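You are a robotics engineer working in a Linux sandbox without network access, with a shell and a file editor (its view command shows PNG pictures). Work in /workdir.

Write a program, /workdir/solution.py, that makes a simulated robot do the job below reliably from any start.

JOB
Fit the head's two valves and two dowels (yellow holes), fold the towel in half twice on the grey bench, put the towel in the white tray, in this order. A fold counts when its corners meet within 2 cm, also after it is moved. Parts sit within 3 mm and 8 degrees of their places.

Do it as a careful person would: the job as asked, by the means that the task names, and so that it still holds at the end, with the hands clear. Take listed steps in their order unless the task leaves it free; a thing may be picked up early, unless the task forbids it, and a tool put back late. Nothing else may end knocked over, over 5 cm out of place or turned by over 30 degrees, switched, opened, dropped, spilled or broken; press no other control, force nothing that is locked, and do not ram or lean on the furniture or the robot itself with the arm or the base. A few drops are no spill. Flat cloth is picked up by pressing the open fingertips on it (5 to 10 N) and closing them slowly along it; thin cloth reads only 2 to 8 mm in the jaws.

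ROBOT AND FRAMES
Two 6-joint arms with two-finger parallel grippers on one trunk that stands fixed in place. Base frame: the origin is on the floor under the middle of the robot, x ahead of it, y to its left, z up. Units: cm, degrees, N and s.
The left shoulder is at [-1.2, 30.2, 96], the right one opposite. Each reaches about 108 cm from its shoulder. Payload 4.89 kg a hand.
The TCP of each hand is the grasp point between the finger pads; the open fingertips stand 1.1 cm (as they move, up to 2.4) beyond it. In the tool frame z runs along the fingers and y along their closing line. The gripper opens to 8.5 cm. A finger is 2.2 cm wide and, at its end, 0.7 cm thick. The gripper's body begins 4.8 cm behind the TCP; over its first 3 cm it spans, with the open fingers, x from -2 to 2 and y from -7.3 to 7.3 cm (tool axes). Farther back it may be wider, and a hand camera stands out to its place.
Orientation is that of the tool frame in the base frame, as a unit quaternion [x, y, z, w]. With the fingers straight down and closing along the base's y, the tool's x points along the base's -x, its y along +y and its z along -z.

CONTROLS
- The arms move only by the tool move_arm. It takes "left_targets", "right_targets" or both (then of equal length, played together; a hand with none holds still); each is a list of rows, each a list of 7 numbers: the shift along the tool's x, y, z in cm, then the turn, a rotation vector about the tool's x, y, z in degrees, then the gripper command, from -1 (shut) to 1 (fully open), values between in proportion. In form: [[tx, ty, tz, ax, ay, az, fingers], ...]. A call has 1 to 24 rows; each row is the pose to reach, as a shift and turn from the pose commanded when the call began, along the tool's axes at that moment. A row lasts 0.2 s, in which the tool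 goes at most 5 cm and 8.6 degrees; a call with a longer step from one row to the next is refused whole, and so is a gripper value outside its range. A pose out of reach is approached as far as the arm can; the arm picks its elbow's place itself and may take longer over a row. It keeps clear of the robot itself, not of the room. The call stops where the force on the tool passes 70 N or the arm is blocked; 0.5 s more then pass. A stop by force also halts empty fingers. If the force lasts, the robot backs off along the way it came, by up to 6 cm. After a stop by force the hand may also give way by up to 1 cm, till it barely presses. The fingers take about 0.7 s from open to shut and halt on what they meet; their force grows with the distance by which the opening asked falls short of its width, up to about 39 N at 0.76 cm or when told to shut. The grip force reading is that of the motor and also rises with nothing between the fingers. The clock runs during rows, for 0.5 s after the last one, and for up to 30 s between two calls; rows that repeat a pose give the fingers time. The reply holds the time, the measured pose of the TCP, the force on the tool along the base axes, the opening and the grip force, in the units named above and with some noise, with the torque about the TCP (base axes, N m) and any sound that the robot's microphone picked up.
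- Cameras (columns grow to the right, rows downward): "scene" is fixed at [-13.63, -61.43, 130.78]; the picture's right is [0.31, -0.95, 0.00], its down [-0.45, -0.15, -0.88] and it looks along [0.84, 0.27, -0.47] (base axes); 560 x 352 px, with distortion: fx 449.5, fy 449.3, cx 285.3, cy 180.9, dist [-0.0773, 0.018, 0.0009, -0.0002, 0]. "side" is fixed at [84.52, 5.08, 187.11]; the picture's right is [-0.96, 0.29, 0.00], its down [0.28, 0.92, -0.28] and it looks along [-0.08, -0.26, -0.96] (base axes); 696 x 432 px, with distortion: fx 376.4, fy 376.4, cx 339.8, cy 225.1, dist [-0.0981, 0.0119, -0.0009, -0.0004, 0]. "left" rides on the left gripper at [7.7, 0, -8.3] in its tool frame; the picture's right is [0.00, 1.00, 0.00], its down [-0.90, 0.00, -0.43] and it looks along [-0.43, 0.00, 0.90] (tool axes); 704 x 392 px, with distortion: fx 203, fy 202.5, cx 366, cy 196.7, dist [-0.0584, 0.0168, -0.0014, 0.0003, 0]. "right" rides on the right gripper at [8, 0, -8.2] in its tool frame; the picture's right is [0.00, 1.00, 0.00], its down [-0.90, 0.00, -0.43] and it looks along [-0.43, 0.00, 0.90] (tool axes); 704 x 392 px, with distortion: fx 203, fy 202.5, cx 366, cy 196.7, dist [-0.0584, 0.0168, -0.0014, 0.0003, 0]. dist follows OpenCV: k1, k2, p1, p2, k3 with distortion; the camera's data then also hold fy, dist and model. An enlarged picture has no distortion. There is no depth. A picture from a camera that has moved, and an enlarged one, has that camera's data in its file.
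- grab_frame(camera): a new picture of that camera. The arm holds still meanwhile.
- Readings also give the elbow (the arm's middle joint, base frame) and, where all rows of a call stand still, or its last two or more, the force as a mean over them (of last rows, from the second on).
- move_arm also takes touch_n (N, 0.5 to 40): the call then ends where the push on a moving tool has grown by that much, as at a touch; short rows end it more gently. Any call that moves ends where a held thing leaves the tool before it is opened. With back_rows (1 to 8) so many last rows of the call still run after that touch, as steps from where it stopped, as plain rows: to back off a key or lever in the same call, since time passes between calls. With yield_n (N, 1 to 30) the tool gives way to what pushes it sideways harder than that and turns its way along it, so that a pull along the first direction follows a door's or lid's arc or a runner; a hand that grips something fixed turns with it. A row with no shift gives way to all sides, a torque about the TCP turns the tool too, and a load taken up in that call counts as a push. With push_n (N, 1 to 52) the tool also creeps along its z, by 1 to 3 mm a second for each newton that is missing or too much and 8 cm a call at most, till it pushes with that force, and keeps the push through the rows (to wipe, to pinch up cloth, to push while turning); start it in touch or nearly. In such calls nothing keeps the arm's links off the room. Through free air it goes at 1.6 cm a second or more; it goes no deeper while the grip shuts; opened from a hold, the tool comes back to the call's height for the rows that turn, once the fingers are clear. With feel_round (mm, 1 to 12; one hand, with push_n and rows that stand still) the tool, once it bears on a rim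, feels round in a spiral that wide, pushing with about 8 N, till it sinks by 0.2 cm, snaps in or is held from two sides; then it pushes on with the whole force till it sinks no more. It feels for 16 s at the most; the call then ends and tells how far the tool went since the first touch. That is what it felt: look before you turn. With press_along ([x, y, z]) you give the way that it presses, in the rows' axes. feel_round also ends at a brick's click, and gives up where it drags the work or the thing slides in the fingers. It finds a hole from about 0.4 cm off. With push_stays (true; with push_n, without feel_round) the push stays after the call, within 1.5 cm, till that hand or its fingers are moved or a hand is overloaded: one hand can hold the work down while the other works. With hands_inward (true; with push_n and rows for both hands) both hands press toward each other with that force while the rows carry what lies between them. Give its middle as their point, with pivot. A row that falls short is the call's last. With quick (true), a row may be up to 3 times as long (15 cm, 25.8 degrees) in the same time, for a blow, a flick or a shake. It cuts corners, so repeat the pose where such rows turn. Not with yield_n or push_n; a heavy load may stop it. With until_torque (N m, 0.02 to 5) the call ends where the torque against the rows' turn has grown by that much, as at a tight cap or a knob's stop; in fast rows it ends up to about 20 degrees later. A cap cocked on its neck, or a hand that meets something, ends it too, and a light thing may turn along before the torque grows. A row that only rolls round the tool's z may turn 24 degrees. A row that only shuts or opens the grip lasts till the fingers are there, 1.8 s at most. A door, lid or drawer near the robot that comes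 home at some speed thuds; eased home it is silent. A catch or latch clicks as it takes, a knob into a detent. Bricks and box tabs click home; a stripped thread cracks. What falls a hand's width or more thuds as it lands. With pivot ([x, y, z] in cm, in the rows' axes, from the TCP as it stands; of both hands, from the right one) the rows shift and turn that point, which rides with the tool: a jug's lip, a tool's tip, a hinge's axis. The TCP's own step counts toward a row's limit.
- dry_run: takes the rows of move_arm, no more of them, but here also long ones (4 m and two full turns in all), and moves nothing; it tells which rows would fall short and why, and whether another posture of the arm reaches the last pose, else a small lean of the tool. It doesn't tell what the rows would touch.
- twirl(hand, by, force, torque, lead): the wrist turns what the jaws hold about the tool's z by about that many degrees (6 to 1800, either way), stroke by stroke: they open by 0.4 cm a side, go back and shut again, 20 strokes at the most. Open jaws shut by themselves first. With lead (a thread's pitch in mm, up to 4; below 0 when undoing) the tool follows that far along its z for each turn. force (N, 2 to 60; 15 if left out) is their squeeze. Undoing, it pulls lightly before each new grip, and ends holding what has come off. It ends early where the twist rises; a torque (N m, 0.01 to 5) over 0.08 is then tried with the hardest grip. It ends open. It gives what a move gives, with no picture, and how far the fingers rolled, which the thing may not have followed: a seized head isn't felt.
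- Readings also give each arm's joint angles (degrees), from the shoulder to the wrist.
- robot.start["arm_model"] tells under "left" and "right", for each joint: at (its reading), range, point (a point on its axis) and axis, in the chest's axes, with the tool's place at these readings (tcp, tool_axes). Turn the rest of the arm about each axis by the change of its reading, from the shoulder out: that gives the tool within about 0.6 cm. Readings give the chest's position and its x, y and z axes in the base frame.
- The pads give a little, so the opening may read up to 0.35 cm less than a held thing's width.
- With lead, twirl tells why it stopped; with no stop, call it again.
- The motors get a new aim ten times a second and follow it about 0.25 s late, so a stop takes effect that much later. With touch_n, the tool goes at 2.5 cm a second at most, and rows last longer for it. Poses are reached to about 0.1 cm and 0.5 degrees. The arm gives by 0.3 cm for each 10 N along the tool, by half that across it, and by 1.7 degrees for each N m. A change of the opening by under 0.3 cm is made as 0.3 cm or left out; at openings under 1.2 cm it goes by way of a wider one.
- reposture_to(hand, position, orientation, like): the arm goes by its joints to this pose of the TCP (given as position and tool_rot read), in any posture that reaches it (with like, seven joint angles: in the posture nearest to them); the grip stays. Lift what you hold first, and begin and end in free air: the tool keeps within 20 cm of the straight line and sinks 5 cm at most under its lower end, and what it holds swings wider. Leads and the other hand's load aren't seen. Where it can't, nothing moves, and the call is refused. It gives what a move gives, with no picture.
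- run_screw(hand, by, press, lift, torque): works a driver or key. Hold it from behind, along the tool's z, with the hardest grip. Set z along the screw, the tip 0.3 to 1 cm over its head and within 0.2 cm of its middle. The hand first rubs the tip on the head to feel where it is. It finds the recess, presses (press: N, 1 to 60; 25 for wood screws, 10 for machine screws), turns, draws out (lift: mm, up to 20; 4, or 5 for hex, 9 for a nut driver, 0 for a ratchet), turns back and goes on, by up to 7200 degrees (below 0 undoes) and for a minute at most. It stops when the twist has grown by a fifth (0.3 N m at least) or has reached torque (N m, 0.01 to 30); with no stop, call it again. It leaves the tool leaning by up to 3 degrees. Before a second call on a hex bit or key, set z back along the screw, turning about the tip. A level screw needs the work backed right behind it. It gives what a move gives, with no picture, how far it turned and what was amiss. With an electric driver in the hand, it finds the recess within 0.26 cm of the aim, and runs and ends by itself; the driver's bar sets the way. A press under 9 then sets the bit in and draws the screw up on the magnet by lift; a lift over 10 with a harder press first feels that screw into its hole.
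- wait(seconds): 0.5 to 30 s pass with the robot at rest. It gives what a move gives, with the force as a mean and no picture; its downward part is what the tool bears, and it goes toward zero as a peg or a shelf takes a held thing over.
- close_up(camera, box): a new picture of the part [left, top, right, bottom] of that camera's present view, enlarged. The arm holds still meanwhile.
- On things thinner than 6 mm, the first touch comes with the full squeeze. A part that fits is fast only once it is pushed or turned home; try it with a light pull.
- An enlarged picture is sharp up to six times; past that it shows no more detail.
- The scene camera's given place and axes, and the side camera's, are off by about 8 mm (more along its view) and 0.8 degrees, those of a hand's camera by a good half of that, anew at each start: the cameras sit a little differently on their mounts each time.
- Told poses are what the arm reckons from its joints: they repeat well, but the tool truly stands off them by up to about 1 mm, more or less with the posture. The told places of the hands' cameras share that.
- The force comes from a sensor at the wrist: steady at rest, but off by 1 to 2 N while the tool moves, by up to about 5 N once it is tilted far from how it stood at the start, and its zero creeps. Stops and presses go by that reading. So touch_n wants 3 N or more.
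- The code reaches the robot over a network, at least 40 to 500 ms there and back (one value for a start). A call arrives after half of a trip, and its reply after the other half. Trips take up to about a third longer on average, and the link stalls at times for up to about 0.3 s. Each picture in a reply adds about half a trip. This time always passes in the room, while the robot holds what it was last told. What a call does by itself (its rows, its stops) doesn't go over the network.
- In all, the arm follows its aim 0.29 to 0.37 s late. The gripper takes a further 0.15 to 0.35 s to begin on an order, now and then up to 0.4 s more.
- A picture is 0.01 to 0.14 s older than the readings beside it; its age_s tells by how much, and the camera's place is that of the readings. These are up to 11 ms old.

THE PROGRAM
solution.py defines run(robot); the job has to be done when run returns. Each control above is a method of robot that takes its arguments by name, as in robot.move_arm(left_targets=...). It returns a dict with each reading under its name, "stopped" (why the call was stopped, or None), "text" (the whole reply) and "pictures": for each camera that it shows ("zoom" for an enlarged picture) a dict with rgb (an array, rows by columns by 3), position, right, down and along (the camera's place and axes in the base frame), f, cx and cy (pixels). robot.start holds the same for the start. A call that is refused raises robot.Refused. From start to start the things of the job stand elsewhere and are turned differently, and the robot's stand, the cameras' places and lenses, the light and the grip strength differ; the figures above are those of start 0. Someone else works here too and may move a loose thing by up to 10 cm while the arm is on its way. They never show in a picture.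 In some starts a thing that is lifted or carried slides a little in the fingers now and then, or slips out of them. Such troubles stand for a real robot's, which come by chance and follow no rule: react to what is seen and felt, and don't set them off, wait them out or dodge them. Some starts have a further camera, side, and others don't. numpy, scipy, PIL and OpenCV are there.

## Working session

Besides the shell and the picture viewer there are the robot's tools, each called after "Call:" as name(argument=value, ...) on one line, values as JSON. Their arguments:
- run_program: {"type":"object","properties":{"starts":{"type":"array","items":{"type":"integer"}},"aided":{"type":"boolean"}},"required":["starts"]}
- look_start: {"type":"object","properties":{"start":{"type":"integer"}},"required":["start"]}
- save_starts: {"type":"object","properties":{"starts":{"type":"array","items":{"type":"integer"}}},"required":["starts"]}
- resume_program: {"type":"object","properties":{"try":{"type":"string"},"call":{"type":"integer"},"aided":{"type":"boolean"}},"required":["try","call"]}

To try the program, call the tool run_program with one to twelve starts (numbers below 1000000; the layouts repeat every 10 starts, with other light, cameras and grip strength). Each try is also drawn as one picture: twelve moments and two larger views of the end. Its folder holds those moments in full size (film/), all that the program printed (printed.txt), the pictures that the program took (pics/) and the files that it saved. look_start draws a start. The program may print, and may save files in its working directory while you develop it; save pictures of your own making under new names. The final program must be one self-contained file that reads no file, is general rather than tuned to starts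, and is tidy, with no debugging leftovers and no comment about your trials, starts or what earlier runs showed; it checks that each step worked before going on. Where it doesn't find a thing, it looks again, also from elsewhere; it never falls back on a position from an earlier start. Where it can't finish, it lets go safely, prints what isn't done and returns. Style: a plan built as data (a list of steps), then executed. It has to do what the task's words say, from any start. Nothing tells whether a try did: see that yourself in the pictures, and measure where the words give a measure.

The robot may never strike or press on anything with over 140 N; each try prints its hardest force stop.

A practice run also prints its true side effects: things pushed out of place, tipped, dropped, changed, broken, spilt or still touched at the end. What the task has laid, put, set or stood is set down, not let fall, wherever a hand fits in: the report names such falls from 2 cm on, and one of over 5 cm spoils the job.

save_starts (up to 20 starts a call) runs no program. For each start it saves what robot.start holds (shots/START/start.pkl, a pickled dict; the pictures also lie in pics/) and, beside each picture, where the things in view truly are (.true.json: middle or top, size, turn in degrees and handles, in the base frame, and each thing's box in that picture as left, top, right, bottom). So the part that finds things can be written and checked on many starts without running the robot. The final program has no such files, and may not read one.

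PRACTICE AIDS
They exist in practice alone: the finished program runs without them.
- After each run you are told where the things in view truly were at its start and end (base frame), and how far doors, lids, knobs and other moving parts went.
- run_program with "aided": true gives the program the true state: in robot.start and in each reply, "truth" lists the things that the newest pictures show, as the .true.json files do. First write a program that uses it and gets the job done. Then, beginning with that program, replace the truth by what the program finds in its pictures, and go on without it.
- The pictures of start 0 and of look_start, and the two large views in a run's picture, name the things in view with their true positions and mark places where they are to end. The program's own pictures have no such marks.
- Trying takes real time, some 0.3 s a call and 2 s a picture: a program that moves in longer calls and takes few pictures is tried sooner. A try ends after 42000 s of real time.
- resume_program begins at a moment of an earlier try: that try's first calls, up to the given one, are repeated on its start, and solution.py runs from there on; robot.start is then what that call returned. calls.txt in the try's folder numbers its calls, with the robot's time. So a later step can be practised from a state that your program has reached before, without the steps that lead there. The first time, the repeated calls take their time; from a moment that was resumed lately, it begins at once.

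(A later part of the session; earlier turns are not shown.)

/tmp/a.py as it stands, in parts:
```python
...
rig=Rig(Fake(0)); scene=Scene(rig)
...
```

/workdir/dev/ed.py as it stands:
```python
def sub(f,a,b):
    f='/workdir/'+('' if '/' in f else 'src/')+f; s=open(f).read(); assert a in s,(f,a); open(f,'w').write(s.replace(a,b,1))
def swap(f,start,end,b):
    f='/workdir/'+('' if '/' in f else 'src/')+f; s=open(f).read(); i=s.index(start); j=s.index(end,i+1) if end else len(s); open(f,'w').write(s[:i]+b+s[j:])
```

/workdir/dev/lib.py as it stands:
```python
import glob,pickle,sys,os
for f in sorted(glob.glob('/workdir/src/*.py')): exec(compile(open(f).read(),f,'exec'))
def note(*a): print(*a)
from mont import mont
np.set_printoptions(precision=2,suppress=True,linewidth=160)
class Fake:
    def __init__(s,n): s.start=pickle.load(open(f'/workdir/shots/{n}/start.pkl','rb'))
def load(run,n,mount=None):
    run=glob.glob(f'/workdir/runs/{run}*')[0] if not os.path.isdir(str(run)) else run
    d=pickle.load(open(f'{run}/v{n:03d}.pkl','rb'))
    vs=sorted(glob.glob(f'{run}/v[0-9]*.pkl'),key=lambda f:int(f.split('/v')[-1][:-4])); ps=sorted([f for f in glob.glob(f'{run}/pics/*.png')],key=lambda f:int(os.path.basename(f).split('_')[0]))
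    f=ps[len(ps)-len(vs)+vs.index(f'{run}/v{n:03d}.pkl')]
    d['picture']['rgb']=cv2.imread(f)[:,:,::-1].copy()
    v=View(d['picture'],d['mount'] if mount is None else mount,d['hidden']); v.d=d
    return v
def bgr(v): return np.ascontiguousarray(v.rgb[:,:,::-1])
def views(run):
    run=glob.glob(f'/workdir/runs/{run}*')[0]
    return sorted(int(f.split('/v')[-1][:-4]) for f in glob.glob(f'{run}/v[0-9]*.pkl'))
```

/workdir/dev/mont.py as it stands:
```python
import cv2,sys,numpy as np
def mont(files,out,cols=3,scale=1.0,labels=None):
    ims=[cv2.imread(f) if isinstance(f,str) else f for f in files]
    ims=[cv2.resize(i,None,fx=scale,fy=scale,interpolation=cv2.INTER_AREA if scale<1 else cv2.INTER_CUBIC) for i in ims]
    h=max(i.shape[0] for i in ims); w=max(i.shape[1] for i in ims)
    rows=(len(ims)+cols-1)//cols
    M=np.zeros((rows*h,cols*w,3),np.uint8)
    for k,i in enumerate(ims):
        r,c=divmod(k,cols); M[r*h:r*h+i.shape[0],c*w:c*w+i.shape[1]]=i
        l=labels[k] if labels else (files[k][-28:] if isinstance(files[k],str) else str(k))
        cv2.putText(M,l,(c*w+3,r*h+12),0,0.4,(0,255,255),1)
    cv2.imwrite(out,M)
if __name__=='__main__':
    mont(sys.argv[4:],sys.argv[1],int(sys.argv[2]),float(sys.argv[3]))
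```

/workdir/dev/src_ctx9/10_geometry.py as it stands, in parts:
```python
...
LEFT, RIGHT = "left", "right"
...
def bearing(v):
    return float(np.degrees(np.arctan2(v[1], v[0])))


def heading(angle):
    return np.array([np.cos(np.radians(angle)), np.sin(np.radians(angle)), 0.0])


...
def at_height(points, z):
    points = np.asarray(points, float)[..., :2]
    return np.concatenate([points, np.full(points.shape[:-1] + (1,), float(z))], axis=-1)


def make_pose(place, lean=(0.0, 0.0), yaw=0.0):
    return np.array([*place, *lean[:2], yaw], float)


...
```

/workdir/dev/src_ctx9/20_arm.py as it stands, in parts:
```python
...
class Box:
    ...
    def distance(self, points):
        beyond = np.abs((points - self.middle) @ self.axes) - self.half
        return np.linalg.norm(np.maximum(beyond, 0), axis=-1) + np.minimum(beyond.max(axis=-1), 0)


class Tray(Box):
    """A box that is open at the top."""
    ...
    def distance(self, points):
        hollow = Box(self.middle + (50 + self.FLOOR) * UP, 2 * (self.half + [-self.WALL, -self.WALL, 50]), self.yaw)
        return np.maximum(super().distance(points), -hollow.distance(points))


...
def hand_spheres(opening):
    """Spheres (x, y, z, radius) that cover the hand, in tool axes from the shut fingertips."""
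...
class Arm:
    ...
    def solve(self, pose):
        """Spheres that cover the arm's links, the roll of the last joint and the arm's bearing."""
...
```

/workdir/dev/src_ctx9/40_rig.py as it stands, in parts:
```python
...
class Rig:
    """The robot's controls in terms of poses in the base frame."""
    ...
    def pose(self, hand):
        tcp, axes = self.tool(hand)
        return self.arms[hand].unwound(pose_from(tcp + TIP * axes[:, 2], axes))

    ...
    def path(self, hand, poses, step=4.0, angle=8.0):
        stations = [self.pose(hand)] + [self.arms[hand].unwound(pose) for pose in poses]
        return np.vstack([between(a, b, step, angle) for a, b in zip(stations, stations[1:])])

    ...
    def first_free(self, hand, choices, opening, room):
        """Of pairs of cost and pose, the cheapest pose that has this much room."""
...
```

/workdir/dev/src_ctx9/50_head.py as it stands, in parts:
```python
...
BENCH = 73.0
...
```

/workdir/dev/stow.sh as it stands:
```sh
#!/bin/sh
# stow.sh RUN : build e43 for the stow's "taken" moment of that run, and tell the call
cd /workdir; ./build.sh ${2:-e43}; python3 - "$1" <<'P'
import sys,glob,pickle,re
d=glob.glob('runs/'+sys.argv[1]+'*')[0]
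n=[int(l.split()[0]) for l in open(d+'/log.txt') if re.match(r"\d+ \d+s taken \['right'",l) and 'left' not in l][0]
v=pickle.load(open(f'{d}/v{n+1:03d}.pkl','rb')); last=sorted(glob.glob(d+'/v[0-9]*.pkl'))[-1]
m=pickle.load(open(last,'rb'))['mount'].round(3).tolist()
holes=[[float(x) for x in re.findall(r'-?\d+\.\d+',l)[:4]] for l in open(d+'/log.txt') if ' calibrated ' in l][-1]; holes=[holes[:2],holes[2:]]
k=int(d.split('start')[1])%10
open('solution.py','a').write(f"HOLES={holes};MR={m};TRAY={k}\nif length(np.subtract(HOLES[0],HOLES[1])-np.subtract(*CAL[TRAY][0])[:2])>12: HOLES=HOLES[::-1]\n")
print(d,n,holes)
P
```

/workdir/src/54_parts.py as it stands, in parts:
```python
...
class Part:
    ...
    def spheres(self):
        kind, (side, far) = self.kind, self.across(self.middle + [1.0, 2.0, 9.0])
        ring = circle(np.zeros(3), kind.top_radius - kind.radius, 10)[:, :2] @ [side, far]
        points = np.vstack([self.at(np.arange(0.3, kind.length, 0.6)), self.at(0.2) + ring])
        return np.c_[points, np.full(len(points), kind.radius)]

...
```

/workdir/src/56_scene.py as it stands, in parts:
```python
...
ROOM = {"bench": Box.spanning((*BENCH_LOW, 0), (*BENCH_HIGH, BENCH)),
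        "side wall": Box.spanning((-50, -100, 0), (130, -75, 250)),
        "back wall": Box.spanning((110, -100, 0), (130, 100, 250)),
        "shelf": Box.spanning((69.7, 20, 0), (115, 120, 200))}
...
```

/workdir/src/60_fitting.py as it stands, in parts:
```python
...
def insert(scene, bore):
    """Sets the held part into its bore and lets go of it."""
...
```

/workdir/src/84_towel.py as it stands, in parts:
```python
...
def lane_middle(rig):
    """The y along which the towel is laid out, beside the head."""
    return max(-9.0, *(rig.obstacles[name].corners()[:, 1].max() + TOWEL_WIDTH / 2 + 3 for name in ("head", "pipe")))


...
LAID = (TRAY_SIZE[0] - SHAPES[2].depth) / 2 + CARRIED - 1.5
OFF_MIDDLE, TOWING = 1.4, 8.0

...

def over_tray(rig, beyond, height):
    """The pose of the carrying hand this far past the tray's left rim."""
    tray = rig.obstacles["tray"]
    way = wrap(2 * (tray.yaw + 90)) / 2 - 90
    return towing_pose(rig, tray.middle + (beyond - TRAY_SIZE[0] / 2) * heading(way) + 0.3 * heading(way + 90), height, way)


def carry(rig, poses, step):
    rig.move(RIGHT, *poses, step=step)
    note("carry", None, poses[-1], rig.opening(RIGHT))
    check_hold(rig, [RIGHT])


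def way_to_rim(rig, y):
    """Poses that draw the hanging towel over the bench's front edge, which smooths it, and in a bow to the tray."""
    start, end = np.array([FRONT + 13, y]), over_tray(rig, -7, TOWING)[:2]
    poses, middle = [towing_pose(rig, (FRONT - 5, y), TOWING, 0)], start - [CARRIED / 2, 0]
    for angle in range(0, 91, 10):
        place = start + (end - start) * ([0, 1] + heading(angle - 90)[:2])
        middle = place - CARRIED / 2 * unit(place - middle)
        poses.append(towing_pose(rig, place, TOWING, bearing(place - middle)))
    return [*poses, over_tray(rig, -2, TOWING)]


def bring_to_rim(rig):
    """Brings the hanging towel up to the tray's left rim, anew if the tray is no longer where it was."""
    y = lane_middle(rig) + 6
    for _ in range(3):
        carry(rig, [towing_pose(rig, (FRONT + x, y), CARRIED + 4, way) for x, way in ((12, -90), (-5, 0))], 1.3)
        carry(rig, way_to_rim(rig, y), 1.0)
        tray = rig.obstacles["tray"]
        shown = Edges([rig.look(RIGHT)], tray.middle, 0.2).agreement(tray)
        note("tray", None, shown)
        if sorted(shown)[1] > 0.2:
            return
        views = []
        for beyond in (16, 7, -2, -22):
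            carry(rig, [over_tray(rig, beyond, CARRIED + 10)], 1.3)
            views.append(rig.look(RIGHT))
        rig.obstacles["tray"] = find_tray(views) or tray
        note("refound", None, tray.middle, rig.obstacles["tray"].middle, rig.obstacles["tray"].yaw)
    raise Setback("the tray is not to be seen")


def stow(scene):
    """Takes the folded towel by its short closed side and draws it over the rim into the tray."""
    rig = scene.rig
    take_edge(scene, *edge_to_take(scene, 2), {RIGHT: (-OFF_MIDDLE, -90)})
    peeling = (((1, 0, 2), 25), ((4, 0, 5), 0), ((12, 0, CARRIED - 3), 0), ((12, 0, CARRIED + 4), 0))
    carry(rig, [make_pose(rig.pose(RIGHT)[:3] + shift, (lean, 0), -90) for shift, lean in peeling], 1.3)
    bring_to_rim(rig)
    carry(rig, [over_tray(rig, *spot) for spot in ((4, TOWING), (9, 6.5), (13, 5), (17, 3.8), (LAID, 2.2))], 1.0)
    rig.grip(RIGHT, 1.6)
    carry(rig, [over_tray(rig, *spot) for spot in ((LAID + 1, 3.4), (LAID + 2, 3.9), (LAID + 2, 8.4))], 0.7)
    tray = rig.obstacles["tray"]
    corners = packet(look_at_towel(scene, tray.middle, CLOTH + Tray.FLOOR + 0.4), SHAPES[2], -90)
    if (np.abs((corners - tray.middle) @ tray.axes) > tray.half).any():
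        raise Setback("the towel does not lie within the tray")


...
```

View /tmp/a.png

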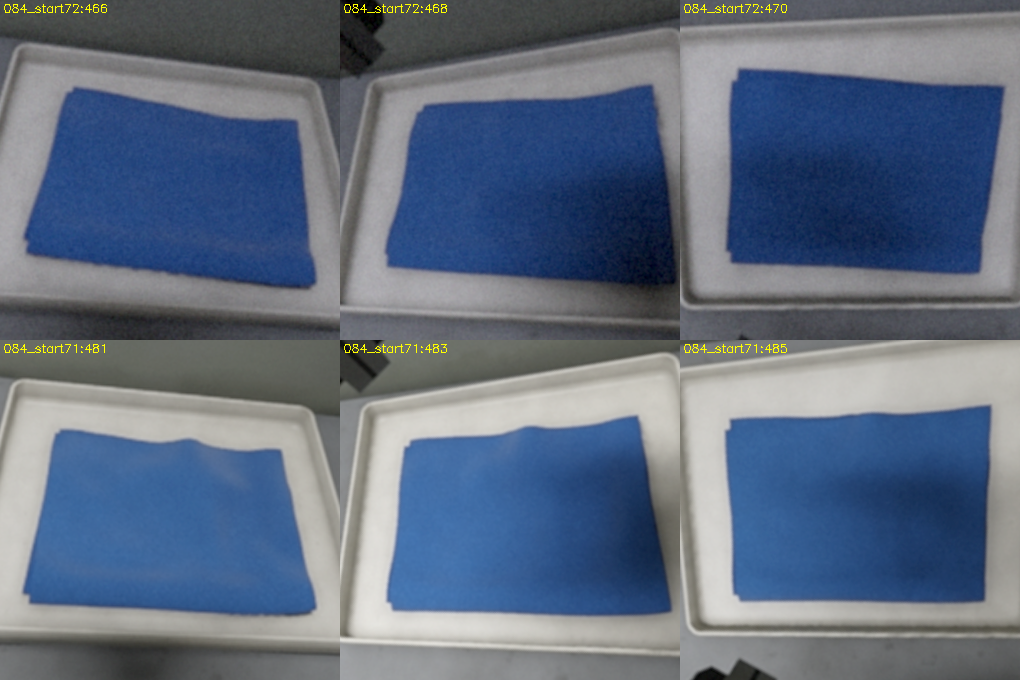

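View /tmp/m.png

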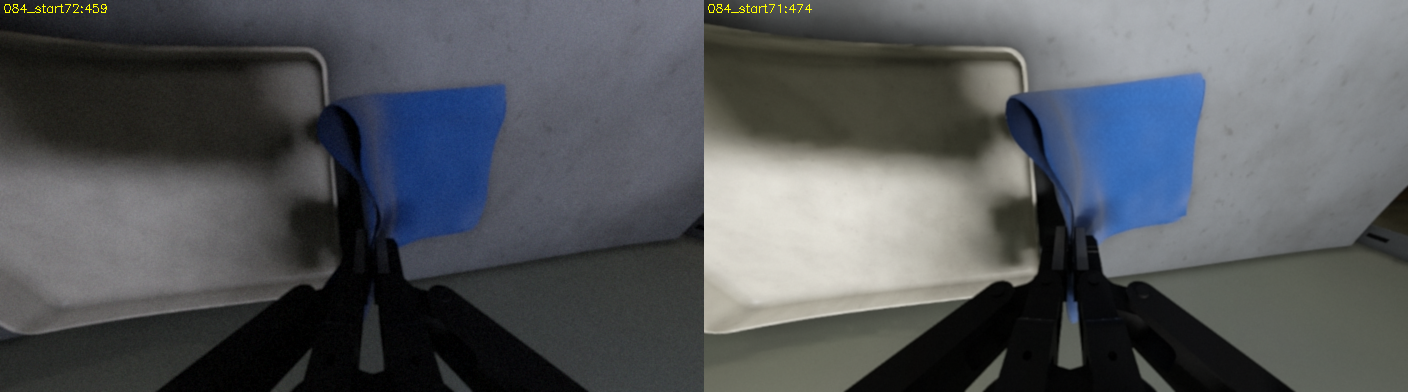

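Call:
resume_program(try="084_start72", call=449, aided=true)

```text
start 72: the program ran to its end; ended at 975 s after 63 calls; force stops 0; side effects: none; picture: runs/085_start72/film.png
truly, at the start (base frame, cm): scraped cylinder head middle [67.6, -44.4, 78.0], turned 116.0 degrees; big lapped valve middle [80.9, -67.0, 73.8], turned -42.0 degrees; small lapped valve middle [57.9, -70.1, 73.4], turned 103.0 degrees; dowel sleeve middle [69.0, -61.5, 77.6], turned -89.0 degrees; dowel sleeve middle [69.1, -64.9, 77.6], turned -89.0 degrees; towel middle [80.0, -12.6, 75.0], its own corners [[78.7, -17.0, 73.1], [86.2, -21.5, 74.8], [89.7, -5.8, 73.1], [68.3, 0.0, 73.1]], 33% lying open; grey bench top [83.4, -28.8, 73.0], turned -90.0 degrees; white tray top [95.7, -53.8, 73.4], turned -90.0 degrees
truly, at the end (base frame, cm): scraped cylinder head middle [67.9, -43.9, 78.0], turned 114.0 degrees; big lapped valve middle [67.7, -43.4, 77.8], turned -110.0 degrees; small lapped valve middle [70.6, -42.3, 77.7], turned 9.0 degrees; dowel sleeve middle [71.4, -39.1, 83.2], turned -130.0 degrees; dowel sleeve middle [66.7, -46.9, 83.2], turned 165.0 degrees; towel middle [95.6, -54.4, 73.8], its own corners [[102.9, -44.7, 73.9], [99.8, -44.9, 73.5], [103.8, -45.2, 73.5], [103.6, -45.1, 73.7]], 26% lying open; grey bench top [83.4, -28.8, 73.0], turned -90.0 degrees; white tray top [95.7, -53.8, 73.4], turned -90.0 degrees; white tray middle [95.7, -53.8, 74.4], turned -90.0 degrees; valve block middle [73.8, -63.1, 75.2], turned -89.0 degrees
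```

```bash
cd /workdir && d=$(ls -d runs/* | tail -1); grep -E "carry|TOWEL" $d/log.txt | tr -d "[]'" | sed 's/, /,/g' | paste - - | awk '{split($4,a,","); printf "%s %.0f,%.0f,%.0f y%.0f | %s %s\n",$1,a[1],a[2],a[3],a[6],$6,$10}'
```

```text
2 58,-10,76 y-90 | 74.5,-17.1,73.7,74.8,-16.5,73.1,74.8,-17.3,73.4,75.0,-16.9,73.5 0.9
4 61,-10,79 y-90 | 74.6,-17.1,73.7,74.8,-16.5,73.1,74.9,-17.3,73.4,75.1,-16.9,73.4 0.87
6 69,-10,89 y-90 | 73.4,-17.4,73.4,72.9,-17.0,73.1,72.9,-17.8,73.3,73.3,-17.5,73.3 0.82
8 69,-10,96 y-90 | 70.1,-17.0,78.5,68.7,-15.5,77.8,69.2,-17.3,78.2,69.8,-17.4,78.3 2.25
10 69,-3,96 y0 | 75.2,-2.4,77.8,73.9,-2.9,77.0,75.0,-3.4,77.3,75.5,-2.8,77.6 1.71
12 52,-3,96 y90 | 51.8,3.0,77.9,52.3,1.7,77.1,52.9,2.8,77.4,52.3,3.4,77.7 1.8
14 52,-3,81 y90 | 52.1,2.8,63.1,52.5,1.6,62.2,53.2,2.6,62.5,52.6,3.2,62.9 1.75
16 70,-3,81 y90 | 58.4,4.6,73.5,58.2,1.4,73.1,58.9,5.4,73.1,58.7,5.2,73.3 4.06
18 75,-3,81 y88 | 62.0,4.3,73.5,61.7,1.0,73.1,62.4,5.1,73.1,62.3,4.9,73.3 4.16
20 79,-5,81 y83 | 66.9,4.0,73.5,66.4,0.7,73.1,67.4,4.7,73.1,67.2,4.5,73.3 4.12
22 83,-7,81 y76 | 72.2,3.1,73.5,71.3,-0.1,73.1,72.8,3.8,73.1,72.6,3.6,73.3 4.18
24 87,-10,81 y68 | 77.5,1.6,73.5,76.2,-1.4,73.1,78.2,2.2,73.1,78.0,2.0,73.3 4.12
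26 90,-14,81 y59 | 82.7,-0.8,73.5,80.9,-3.5,73.1,83.5,-0.3,73.1,83.2,-0.4,73.3 4.12
28 93,-18,81 y49 | 87.7,-4.0,73.5,85.4,-6.5,73.1,88.5,-3.7,73.1,88.2,-3.8,73.3 4.18
30 94,-23,81 y40 | 91.9,-8.0,73.5,89.3,-10.1,73.1,92.8,-7.9,73.1,92.5,-7.9,73.3 4.13
32 96,-28,81 y30 | 95.4,-12.7,73.5,92.6,-14.3,73.1,96.3,-12.7,73.1,96.1,-12.7,73.3 4.03
34 96,-33,81 y21 | 98.3,-18.1,73.5,95.2,-19.2,73.1,99.2,-18.2,73.1,98.9,-18.2,73.3 4.12
36 96,-38,81 y0 | 101.2,-23.5,73.5,98.0,-24.1,73.1,102.1,-23.8,73.1,101.8,-23.7,73.3 4.11
39 96,-44,81 y0 | 102.9,-29.2,73.5,99.6,-29.3,73.1,103.7,-29.6,73.1,103.5,-29.5,73.3 4.11
41 96,-49,80 y0 | 103.0,-33.6,73.4,99.7,-33.7,73.1,103.8,-34.1,73.1,103.6,-33.9,73.3 4.12
43 96,-53,78 y0 | 103.1,-38.7,76.7,99.9,-38.4,75.9,103.9,-38.7,76.0,103.7,-38.9,76.4 4.01
45 96,-57,77 y0 | 102.9,-40.8,73.9,99.9,-41.0,73.5,103.9,-41.3,73.5,103.6,-41.3,73.7 4.01
47 96,-61,75 y0 | 102.8,-44.7,73.9,99.8,-44.9,73.5,103.8,-45.2,73.6,103.6,-45.1,73.7 4.01
50 96,-62,76 y0 | 102.9,-44.7,73.9,99.8,-44.9,73.5,103.8,-45.2,73.6,103.6,-45.1,73.7 4.01
52 96,-63,77 y0 | 102.9,-44.7,73.9,99.8,-44.9,73.5,103.8,-45.2,73.5,103.6,-45.1,73.7 4.01
54 96,-63,81 y0 | 102.9,-44.7,73.9,99.8,-44.9,73.5,103.8,-45.2,73.5,103.6,-45.1,73.7 4.01
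TOWEL 76,0,0 y0 | 4.01 
```

```bash
cd /workdir; cat dev/show.py; python3 - <<'EOF'
import sys; sys.path.insert(0,'/workdir/dev')
from lib import *
ims=[];labs=[]
for n in (2,4,6,8,10,12,14,16):
    v=load('085',n); im=bgr(v)[40:392,190:542]; ims.append((255*(im/255.)**0.6).astype(np.uint8)); labs.append(str(n))
mont(ims,'/tmp/m.png',4,1.0,labs)
EOF
```

```text
import sys; sys.path.insert(0,'/workdir/dev')
from lib import *
# show.py cols scale run:n,n,n run:n ...   (n=all for all)
ims=[];labs=[]
if os.path.exists('/tmp/m.png'): os.remove('/tmp/m.png')
for a in sys.argv[3:]:
    run,ns=a.split(':')
    vs=views(run)
    for n in (vs if ns=='all' else [vs[int(k)] if int(k)<0 else int(k) for k in ns.split(',')]):
        im=bgr(load(run,n))
        if os.environ.get('G'): im=(255*(im/255.)**float(os.environ['G'])).astype(np.uint8)
        ims.append(im); labs.append(f'{run}:{n}')
mont(ims,'/tmp/m.png',int(sys.argv[1]),float(sys.argv[2]),labs)
```

View /tmp/m.png

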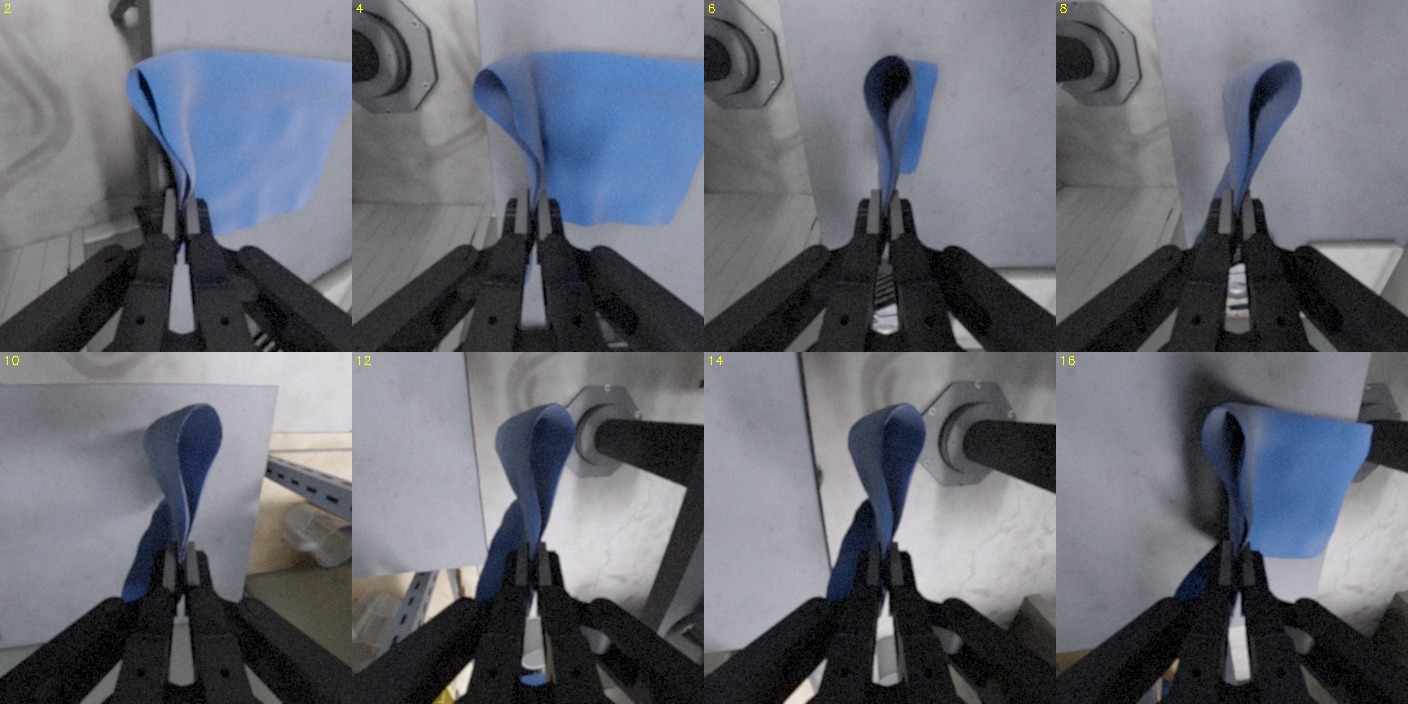

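```bash
cd /workdir
cat > dev/p1.py <<'EOF'
from ed import *
swap('84_towel.py','OFF_MIDDLE, TOWING =','def over_tray(','''OFF_MIDDLE, DRAWBAR = 1.4, 12.5
TOWING, OVER_RIM = 2.5, 7.0


def towing_pose(rig, place, height, way, wished=0):
    """The pose, this high over the bench, of the hand that draws the towel this way, tilted about as wished."""
    place = at_height(place, BENCH + height)
    choices = [(abs(tilt - wished) + 3 * abs(toe),
                make_pose(place, tilt * heading(way) + toe * heading(way + 90), way + 90))
               for tilt in range(-40, 41, 5) for toe in range(-16, 25, 2)]
    return rig.first_free(RIGHT, choices, 2.0, min(1.5, (height - Tray.FLOOR) / 3))


''')
sub('84_towel.py','+ 0.3 * heading(way + 90), height, way)','+ 0.3 * heading(way + 90), height, way, -10)')
swap('84_towel.py','def way_to_rim(','def bring_to_rim(','''def way_to_rim(rig):
    """Poses that swing the towel round on the bench by its held end, and tow it up to the tray's left rim."""
    pivot, end = rig.pose(RIGHT)[:2] + [DRAWBAR + 0.8, 0], over_tray(rig, -12, OVER_RIM)[:2] + [2, 0]
    angles = np.linspace(180, bearing(end - pivot) % 360, 14)
    places = [pivot + (DRAWBAR + 0.1 * k) * heading(angle)[:2] for k, angle in enumerate(angles)]
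    poses = [towing_pose(rig, place, TOWING, angle, -30) for place, angle in zip(places, angles)]
    return [*poses, towing_pose(rig, end, 5.0, angles[-1], -15), over_tray(rig, -2, OVER_RIM)]


''')
swap('84_towel.py','''    y = lane_middle(rig) + 6
    for _ in range(3):''','''        tray = rig.obstacles["tray"]
        shown''','''    for _ in range(3):
        carry(rig, way_to_rim(rig), 0.8)
''')
swap('84_towel.py','    peeling = (','    bring_to_rim(rig)','')
sub('84_towel.py','((4, TOWING), (9, 6.5),','((4, OVER_RIM), (9, 6.2),')
EOF
cp src/84_towel.py /tmp/84_hanging.py; cp src/84_towel.py dev/84_hanging.py; python3 dev/p1.py; dev/stow.sh 084_start72 e43
cat > dev/carry.sh <<'EOF'
#!/bin/sh
cd /workdir; d=$(ls -d runs/* | tail -1); grep -E "SETBACK" $d/log.txt; grep -E "carry|TOWEL" $d/log.txt | tr -d "[]'" | sed 's/, /,/g' | paste - - | awk '{split($4,a,","); printf "%s %.0f,%.0f,%.0f l%.0f,%.0f y%.0f | %s %s %s\n",$1,a[1],a[2],a[3],a[4],a[5],a[6],$6,$8,$10}'
EOF
chmod +x dev/carry.sh
```

```text
runs/084_start72 449 [[66.62, -47.45], [70.94, -39.46]]
```

Call:
resume_program(try="084_start72", call=449, aided=true)

```text
start 72: the program ran to its end; ended at 966 s after 60 calls; force stops 0; side effects: none; picture: runs/086_start72/film.png
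truly, at the start (base frame, cm): scraped cylinder head middle [67.6, -44.4, 78.0], turned 116.0 degrees; big lapped valve middle [80.9, -67.0, 73.8], turned -42.0 degrees; small lapped valve middle [57.9, -70.1, 73.4], turned 103.0 degrees; dowel sleeve middle [69.0, -61.5, 77.6], turned -89.0 degrees; dowel sleeve middle [69.1, -64.9, 77.6], turned -89.0 degrees; towel middle [80.0, -12.6, 75.0], its own corners [[78.7, -17.0, 73.1], [86.2, -21.5, 74.8], [89.7, -5.8, 73.1], [68.3, 0.0, 73.1]], 33% lying open; grey bench top [83.4, -28.8, 73.0], turned -90.0 degrees; white tray top [95.7, -53.8, 73.4], turned -90.0 degrees
truly, at the end (base frame, cm): scraped cylinder head middle [67.9, -43.9, 78.0], turned 114.0 degrees; big lapped valve middle [67.7, -43.4, 77.8], turned -110.0 degrees; small lapped valve middle [70.6, -42.3, 77.7], turned 9.0 degrees; dowel sleeve middle [71.4, -39.1, 83.2], turned -130.0 degrees; dowel sleeve middle [66.7, -46.9, 83.2], turned 165.0 degrees; towel middle [95.5, -54.5, 73.8], its own corners [[102.8, -44.9, 74.1], [102.7, -45.1, 73.5], [103.5, -45.2, 73.9], [103.2, -45.0, 74.0]], 26% lying open; grey bench top [83.4, -28.8, 73.0], turned -90.0 degrees; white tray top [95.7, -53.8, 73.4], turned -90.0 degrees; white tray middle [95.7, -53.8, 74.4], turned -90.0 degrees; valve block middle [73.8, -63.1, 75.2], turned -89.0 degrees
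```

```bash
cd /workdir && dev/carry.sh
```

```text
2 58,-10,76 l30,-0 y270 | 74.4,-17.2,73.7,74.6,-16.5,73.1,74.7,-17.3,73.4,74.9,-17.0,73.4 77.2 0.94
4 58,-13,76 l29,6 y281 | 75.3,-16.9,73.7,75.4,-16.2,73.1,75.6,-17.0,73.4,75.7,-16.6,73.4 77.7 0.93
6 59,-15,76 l28,12 y293 | 76.2,-16.3,73.7,76.3,-15.6,73.1,76.5,-16.4,73.4,76.6,-16.0,73.4 77.6 0.93
8 60,-18,76 l25,17 y304 | 77.2,-15.5,73.7,77.1,-14.8,73.1,77.5,-15.5,73.4,77.5,-15.1,73.4 77.7 0.93
10 61,-20,76 l21,21 y316 | 78.0,-14.4,73.7,77.8,-13.8,73.1,78.4,-14.4,73.4,78.3,-13.9,73.5 77.6 0.9
12 63,-21,76 l16,25 y327 | 78.7,-13.0,73.7,78.4,-12.4,73.1,79.0,-12.9,73.4,78.9,-12.5,73.5 77.7 0.9
14 65,-23,76 l11,28 y338 | 79.0,-11.6,73.7,78.6,-11.1,73.1,79.3,-11.5,73.4,79.1,-11.1,73.5 77.6 0.88
16 68,-23,76 l4,20 y350 | 79.1,-10.2,73.7,78.6,-9.7,73.1,79.4,-10.0,73.4,79.1,-9.6,73.5 77.8 0.93
18 70,-24,76 l-0,5 y361 | 78.8,-9.0,73.7,78.2,-8.6,73.1,79.0,-8.7,73.4,78.7,-8.5,73.5 77.8 0.94
20 73,-23,76 l0,0 y372 | 78.3,-7.5,73.7,77.7,-7.3,73.1,78.5,-7.2,73.4,78.2,-7.1,73.5 77.9 0.87
22 76,-23,76 l-8,18 y384 | 77.5,-5.7,73.7,76.9,-5.6,73.1,77.6,-5.3,73.4,77.2,-5.2,73.5 77.8 0.85
24 78,-22,76 l-12,16 y395 | 76.5,-4.4,73.7,75.9,-4.4,73.1,76.6,-4.0,73.4,76.2,-4.0,73.5 77.7 0.86
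26 80,-20,76 l-22,21 y407 | 75.1,-3.2,73.7,74.5,-3.3,73.1,75.1,-2.8,73.4,74.7,-2.9,73.5 77.8 0.85
28 82,-18,76 l-25,16 y418 | 73.7,-2.4,73.7,73.1,-2.7,73.1,73.6,-2.0,73.4,73.2,-2.2,73.5 77.7 0.91
31 98,-28,78 l8,-5 y418 | 90.5,-14.0,73.7,89.9,-14.2,73.1,90.4,-13.6,73.4,90.0,-13.7,73.5 80.5 0.87
33 96,-38,80 l-0,10 y0 | 100.5,-23.0,73.7,99.9,-22.9,73.1,100.7,-22.8,73.4,100.3,-22.6,73.5 82.2 0.86
36 96,-44,80 l-0,10 y0 | 103.1,-29.2,73.7,102.6,-29.0,73.1,103.4,-29.0,73.4,103.0,-28.8,73.5 82.3 0.85
38 96,-49,79 l-0,10 y0 | 103.1,-34.0,73.6,102.8,-34.0,73.1,103.6,-34.0,73.3,103.2,-33.8,73.4 81.3 0.82
40 96,-53,78 l-0,5 y0 | 103.2,-39.3,76.9,103.0,-39.1,76.4,103.9,-39.4,76.6,103.5,-39.3,76.8 80.3 0.97
42 96,-57,77 l0,0 y0 | 103.0,-41.1,74.1,102.9,-41.2,73.5,103.7,-41.4,73.9,103.3,-41.2,74.0 79.0 0.92
44 96,-61,75 l0,-10 y0 | 102.8,-44.9,74.1,102.7,-45.1,73.5,103.5,-45.2,73.9,103.2,-45.0,74.0 77.9 0.9
47 96,-62,76 l0,-10 y0 | 102.8,-44.9,74.1,102.7,-45.1,73.5,103.5,-45.2,73.9,103.2,-45.0,74.0 77.1 0.9
49 96,-63,77 l0,-15 y0 | 102.8,-44.9,74.1,102.7,-45.1,73.5,103.5,-45.2,73.9,103.2,-45.0,74.0 75.0 0.9
51 96,-63,81 l0,-20 y0 | 102.8,-44.9,74.1,102.7,-45.1,73.5,103.5,-45.2,73.9,103.2,-45.0,74.0 75.0 0.9
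TOWEL 75,0,0 l0,0 y0 | 0.9  
```

```bash
cd /workdir; grep -h " tray \[" runs/079*/log.txt runs/08[4-6]*/log.txt | cut -d' ' -f4- | paste - - - ; echo; grep -v "hardest press" runs/084_start71/log.txt | tr -d "[]'" | cut -c1-150 | sed -n '1,50p'; grep -n "blocked" runs/084_start71/log.txt | cut -c1-330 | head
```

```text
[0.0, 0.29, 0.39, 0.62]	[0.0, 0.49, 0.5, 0.56]	[0.15, 0.64, 0.35, 0.62]
[0.05, 0.54, 0.44, 0.62]	[0.0, 0.48, 0.35, 0.56]	[0.0, 0.28, 0.33, 0.59]
[0.0, 0.51, 0.5, 0.62]	[0.0, 0.39, 0.45, 0.59]	[0.35, 0.53, 0.44, 0.59]
[0.0, 0.47, 0.5, 0.62]	[0.0, 0.45, 0.49, 0.62]	[0.0, 0.57, 0.42, 0.65]
[0.0, 0.55, 0.39, 0.54]	[0.0, 0.38, 0.49, 0.59]	[0.0, 0.36, 0.38, 0.62]
[0.27, 0.37, 0.45, 0.58]	[0.0, 0.38, 0.51, 0.59]	[0.0, 0.37, 0.45, 0.65]
[0.0, 0.56, 0.51, 0.62]	[0.49, 0.65, 0.15, 0.64]	[0.43, 0.62, 0.0, 0.59]

1 2s STEP set the first valve into its guide
15 24s calibrated 12 65.94, -42.34, 74.16, -46.19, 0.05, -0.25, 0.32, 0.15, -0.24, -0.01 0.11, 0.29
28 42s guess small valve < small -0.07, -0.1, 0.02 tilt 83 83 > 0.47
28 42s guess small valve < big l 0.06, -0.11, -0.08 tilt 82 83 > 0.44
28 42s guess small valve < big l 26.8, 0.44, -0.08 tilt 82 83 > 0.35
28 42s guess small valve < big l 27.09, 82.31, -0.08 tilt 82 83 > 0.2
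33 57s close big valve < small 0.1, -0.26, 0.12 tilt 83 82 > 0.4
38 64s hold 12.54 118, -20, 1.74, -1
   40 None {the right forearm leant on something, up to 24 N: }
41 76s last small valve < small 0.16, -0.25, 0.02 tilt 83 83 > 0.6
41 76s hold 13.22 118, -16, 1.74, -1
42 79s SETBACK Setback(the right hand did not arrive (stopped in row 1 (right hand): the arm was blocked (forearm on something outside); the commanded
44 83s STEP set the first valve into its guide
57 101s guess small valve < big l -0.2, -0.18, -0.08 tilt 82 83 > 0.5
57 101s guess small valve < small -0.12, 0.14, 0.02 tilt 83 83 > 0.47
57 101s guess small valve < big l 22.86, 0.77, -0.08 tilt 82 83 > 0.37
57 101s guess small valve < big l 26.71, 0.46, -0.08 tilt 82 83 > 0.36
62 116s close big valve < big l 0.01, -0.0, 0.02 tilt 82 82 > 0.59
67 123s hold 0.88 55, 8, 2.9, 1
70 133s last big valve < big l 0.01, -0.01, 0.02 tilt 82 82 > 0.55
71 137s down -0.03, 0.0, -0.03, 0.23, -0.02, 0.25 -1.2, -0.2, 0.9
74 141s in hand big valve < big l -0.01, 0.02, -0.01 tilt 82 82 > 0.57 0.6 0.04, -0.01, 0.06, 0.14 0.0, 0.61, 0.5
77 150s lookout 71.03, -36.86, 91.22, -47.7, -26.62, 29.17 0.07
78 150s in hand big valve < big l -0.07, 0.02, 0.0 tilt 1 0 > 0.56 0.53 -0.01, 0.01, 0.15, 0.11 0.0, 0.58, 0.57
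82 158s touch -0.02, -0.02, -0.04, -0.15, -0.04, -0.03 -2.7, -0.1, 3.7
83 161s felt -0.0, -0.01, -0.04, -0.38, -0.12, 0.0 -2.9, -0.5, 8.5
84 165s felt 0.07, -0.07, -0.76, 0.7, 1.01, 0.34 -2.3, -1.1, 3.5
85 167s felt 0.08, -0.09, -0.78, 0.64, 0.95, 0.46 -2.7, -1.0, 5.8
88 172s touch -0.07, 0.09, -0.04, -0.28, 0.05, -0.03 -2.8, -0.4, 3.3
89 174s felt -0.07, 0.09, -0.05, 0.03, -0.03, 0.06 -3.2, -0.1, 5.8
90 190s felt 0.01, -0.13, -0.8, 0.92, 0.46, 0.86 -2.5, -0.2, 3.2
91 193s felt 0.01, -0.13, -0.81, 0.96, 0.42, 0.99 -3.1, -0.6, 5.8
94 197s touch -0.04, -0.06, -0.08, 0.16, -0.18, -0.06 -2.9, -0.6, 3.5
95 200s felt -0.02, -0.08, -0.08, -0.03, 0.12, 0.22 -2.3, -0.4, 6.0
96 206s felt 0.15, -0.28, -1.08, -0.6, 2.41, 1.06 -2.9, -0.3, 2.5
97 208s let go 1.31 1.27 -1.8, -3.0, 4.7
99 212s STEP press the first valve home
102 215s seat big valve < big l -0.09, 0.01, -0.02 tilt 0 0 > -0.08, 0.71, -0.38 0.5799999833106995
106 226s pressed -0.03 -1.8, 0.5, 9.7
107 229s pressed -0.02 0.0, -0.1, 3.6
111 233s seat big valve < big l -0.05, 0.01, -0.02 tilt 0 0 > -0.1, 0.7, 0.12 1.149999976158142
111 233s STEP set the second valve into its guide
124 251s guess small valve < small -0.07, -0.12, 0.02 tilt 83 83 > 0.46
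124 251s guess small valve < small 35.66, 4.59, 0.02 tilt 83 83 > 0.36
124 251s guess small valve < small 10.67, -3.91, 0.02 tilt 83 83 > 0.24
124 251s guess small valve < small 13.81, -3.86, 0.02 tilt 83 83 > 0.18
129 266s close small valve < small 0.25, -0.14, 0.02 tilt 83 83 > 0.44
134 273s hold 15.3 112, -16, 1.86, -1
136 286s SETBACK Setback(the right hand did not arrive (stopped in row 7 (right hand): the arm was blocked (forearm on something outside); the command
138 289s STEP set the second valve into its guide
12:   [42] stopped in row 1 (right hand): the arm was blocked (forearm on something outside); the commanded pose is now t {'the right forearm leant on something, up to 53 N': '', 'hardest press of base, trunk or arm so far': '33 N', 'stops so far': 1}
13:42 79s SETBACK Setback('the right hand did not arrive (stopped in row 1 (right hand): the arm was blocked (forearm on something outside); the commanded pose is now the measured one)') 
111:   [136] stopped in row 7 (right hand): the arm was blocked (forearm on something outside); the commanded pose is now t {'the right forearm leant on something, up to 72 N': '', 'hardest press of base, trunk or arm so far': '65 N', 'stops so far': 2}
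112:136 286s SETBACK Setback('the right hand did not arrive (stopped in row 7 (right hand): the arm was blocked (forearm on something outside); the commanded pose is now the measured one)') 
141:   [169] stopped in row 3 (right hand): the arm was blocked; the commanded pose is now the measured one {'the right forearm leant on something, up to 20 N': '', 'hardest press of base, trunk or arm so far': '65 N', 'stops so far': 3}
142:169 355s SETBACK Setback('the right hand did not arrive (stopped in row 3 (right hand): the arm was blocked; the commanded pose is now the measured one)') 
145:   [171] stopped in row 3 (right hand): the arm was blocked; the commanded pose is now the measured one {'the right forearm leant on something, up to 24 N': '', 'hardest press of base, trunk or arm so far': '65 N', 'stops so far': 4}
146:171 358s SETBACK Setback('the right hand did not arrive (stopped in row 3 (right hand): the arm was blocked; the commanded pose is now the measured one)') 
```

```bash
cd /workdir && tr -d "[]'" < runs/084_start75/log.txt | cut -c1-150 | head -8; python3 dev/show.py 3 0.5 084_start75:5,7,9,11,13,15
```

```text
1 2s STEP set the first valve into its guide
15 25s calibrated 15 70.53, -51.27, 77.94, -46.11, -0.13, -0.43, -0.41, 0.48, -0.01, -0.4 0.27, 24.48
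15 25s SETBACK Setback(the views of the yellow holes disagree) 
16 27s STEP set the first valve into its guide
30 50s calibrated 13 70.52, -51.31, 77.96, -46.1, -0.24, -0.39, -0.44, 0.53, 0.28, -0.3 0.11, 22.12
30 50s SETBACK Setback(the views of the yellow holes disagree) 
31 53s STEP set the first valve into its guide
45 76s calibrated 14 70.52, -51.32, 77.95, -46.11, -0.18, -0.4, -0.46, 0.5, 0.1, -0.35 0.16, 19.43
```

View /tmp/m.png

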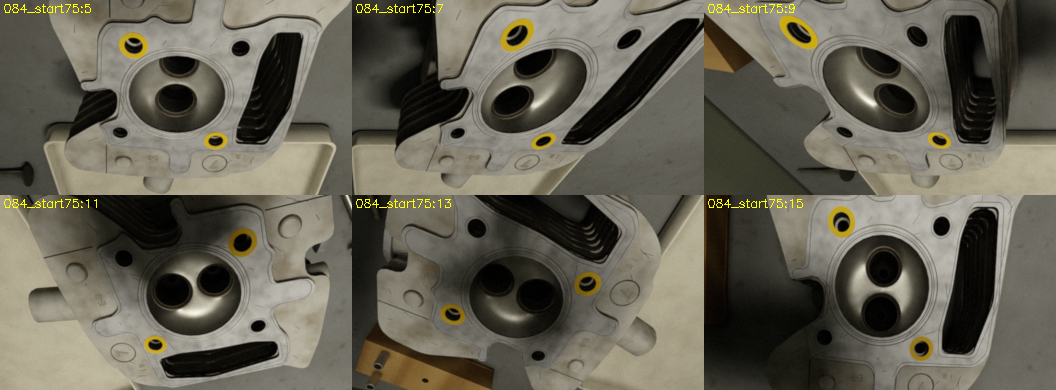

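```bash
cd /workdir && cat dev/fake.py; grep -v "hardest press" runs/084_start71/log.txt | tr -d "[]'" | cut -c1-150 | grep -E "hold|last|SETBACK|down" | sed -n '7,22p'; cat > /tmp/s3.py <<'EOF'
import sys; sys.path.insert(0,'/workdir/dev')
from lib import *
rig=Rig(Fake(1)); arm=rig.arms[RIGHT]
v=load('084_start71',41); pose=v.d['poses'][RIGHT]; print(pose)
S=arm.spheres(pose,1.3); n=len(hand_spheres(1.3))
for k,b in ROOM.items():
    d=b.distance(S[:,:3])-S[:,3]; print(k,d.min(),d.argmin()-n,S[d.argmin()])
print(S[n:]); print(arm.offset,arm.forearm_offset,arm.solve(pose)[1:])
EOF
python3 /tmp/s3.py; grep -l "leant on" runs/0[5-8]*/log.txt; ls runs/084_start71/film
```

```text
import sys; sys.path.insert(0,'/workdir/dev')
from lib import *
import lib
lib.note=lambda *a:None
_s=open('/workdir/dev/common.py').read()
for l in _s.split('\n'):
    if l.startswith(('CAL=','TRAYS=')): exec(l)
def fake_scene(n):
    rig=Rig(Fake(n)); scene=Scene(rig); scene.note_head(Head(np.array(CAL[n][0])))
    return scene
71 137s down -0.03, 0.0, -0.03, 0.23, -0.02, 0.25 -1.2, -0.2, 0.9
134 273s hold 15.3 112, -16, 1.86, -1
136 286s SETBACK Setback(the right hand did not arrive (stopped in row 7 (right hand): the arm was blocked (forearm on something outside); the command
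161 332s hold 14.21 118, -16, 1.74, -1
164 344s last small valve < small -0.01, -0.04, 0.02 tilt 83 83 > 0.64
165 348s down 0.02, -0.03, -0.02, 0.14, 0.01, -0.33 0.6, -0.5, 0.9
169 355s SETBACK Setback(the right hand did not arrive (stopped in row 3 (right hand): the arm was blocked; the commanded pose is now the measured one
171 358s SETBACK Setback(the right hand did not arrive (stopped in row 3 (right hand): the arm was blocked; the commanded pose is now the measured one
188 399s hold 0.46 55, 0, 2.75, 1
191 412s last small valve < small 0.07, 0.08, 0.02 tilt 83 83 > 0.5
192 415s down 0.03, -0.03, 0.0, -0.04, -0.04, 0.19 0.7, 0.5, 1.4
235 489s hold 0.6 0, 180, 0.35, 1
238 496s last dowel < dowel 0.02, -0.03, 0.0 tilt 0 0 > 0.58
239 499s down -0.0, -0.01, 0.0, -0.11, 0.0, -0.0 -0.2, -0.4, 0.2
291 581s hold 0.89 8, 120, 0.25, 1
294 589s last dowel < dowel -0.01, -0.05, 0.0 tilt 0 0 > 0.61
[ 66.03 -72.04  77.76  34.91 -21.41 -63.04]
bench 3.8602008518296658 -44 [ 64.85 -71.86  77.26   0.4 ]
side wall 1.115580483935568 -50 [ 60.6  -71.28  89.02   2.6 ]
back wall 42.77582321682828 -23 [ 66.82 -71.99  78.78   0.4 ]
shelf 75.95841750678336 12 [ 44.52 -57.26  90.36   5.3 ]
[[ 27.4  -59.35 128.38   5.  ]
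 [ 28.79 -60.54 123.09   5.  ]
 [ 30.18 -61.72 117.8    5.  ]
 [ 31.58 -62.91 112.5    5.  ]
 [ 32.97 -64.1  107.21   5.  ]
 [ 34.36 -65.29 101.92   5.  ]
 [ 35.75 -66.47  96.63   5.  ]
 [ 37.15 -67.66  91.34   5.  ]
 [ 36.37 -68.57  91.34   5.1 ]
 [ 41.24 -62.87  91.34   5.  ]
 [ 26.94 -59.88 128.38   8.  ]
 [ 48.28 -60.46  94.59   5.3 ]
 [ 44.52 -57.26  90.36   5.3 ]]
13.399239999999999 0.6989759999999985 (np.float64(-24.745547534870017), np.float64(-40.45728539690836))
runs/070_start54/log.txt
runs/071_start51/log.txt
runs/071_start57/log.txt
runs/079_start60/log.txt
runs/079_start61/log.txt
runs/079_start65/log.txt
runs/084_start70/log.txt
runs/084_start71/log.txt
runs/084_start74/log.txt
runs/084_start77/log.txt
runs/084_start80/log.txt
00_0s.png
01_39s.png
02_90s.png
03_133s.png
04_206s.png
05_292s.png
06_364s.png
07_512s.png
08_705s.png
09_820s.png
10_955s.png
11_1058s.png
```

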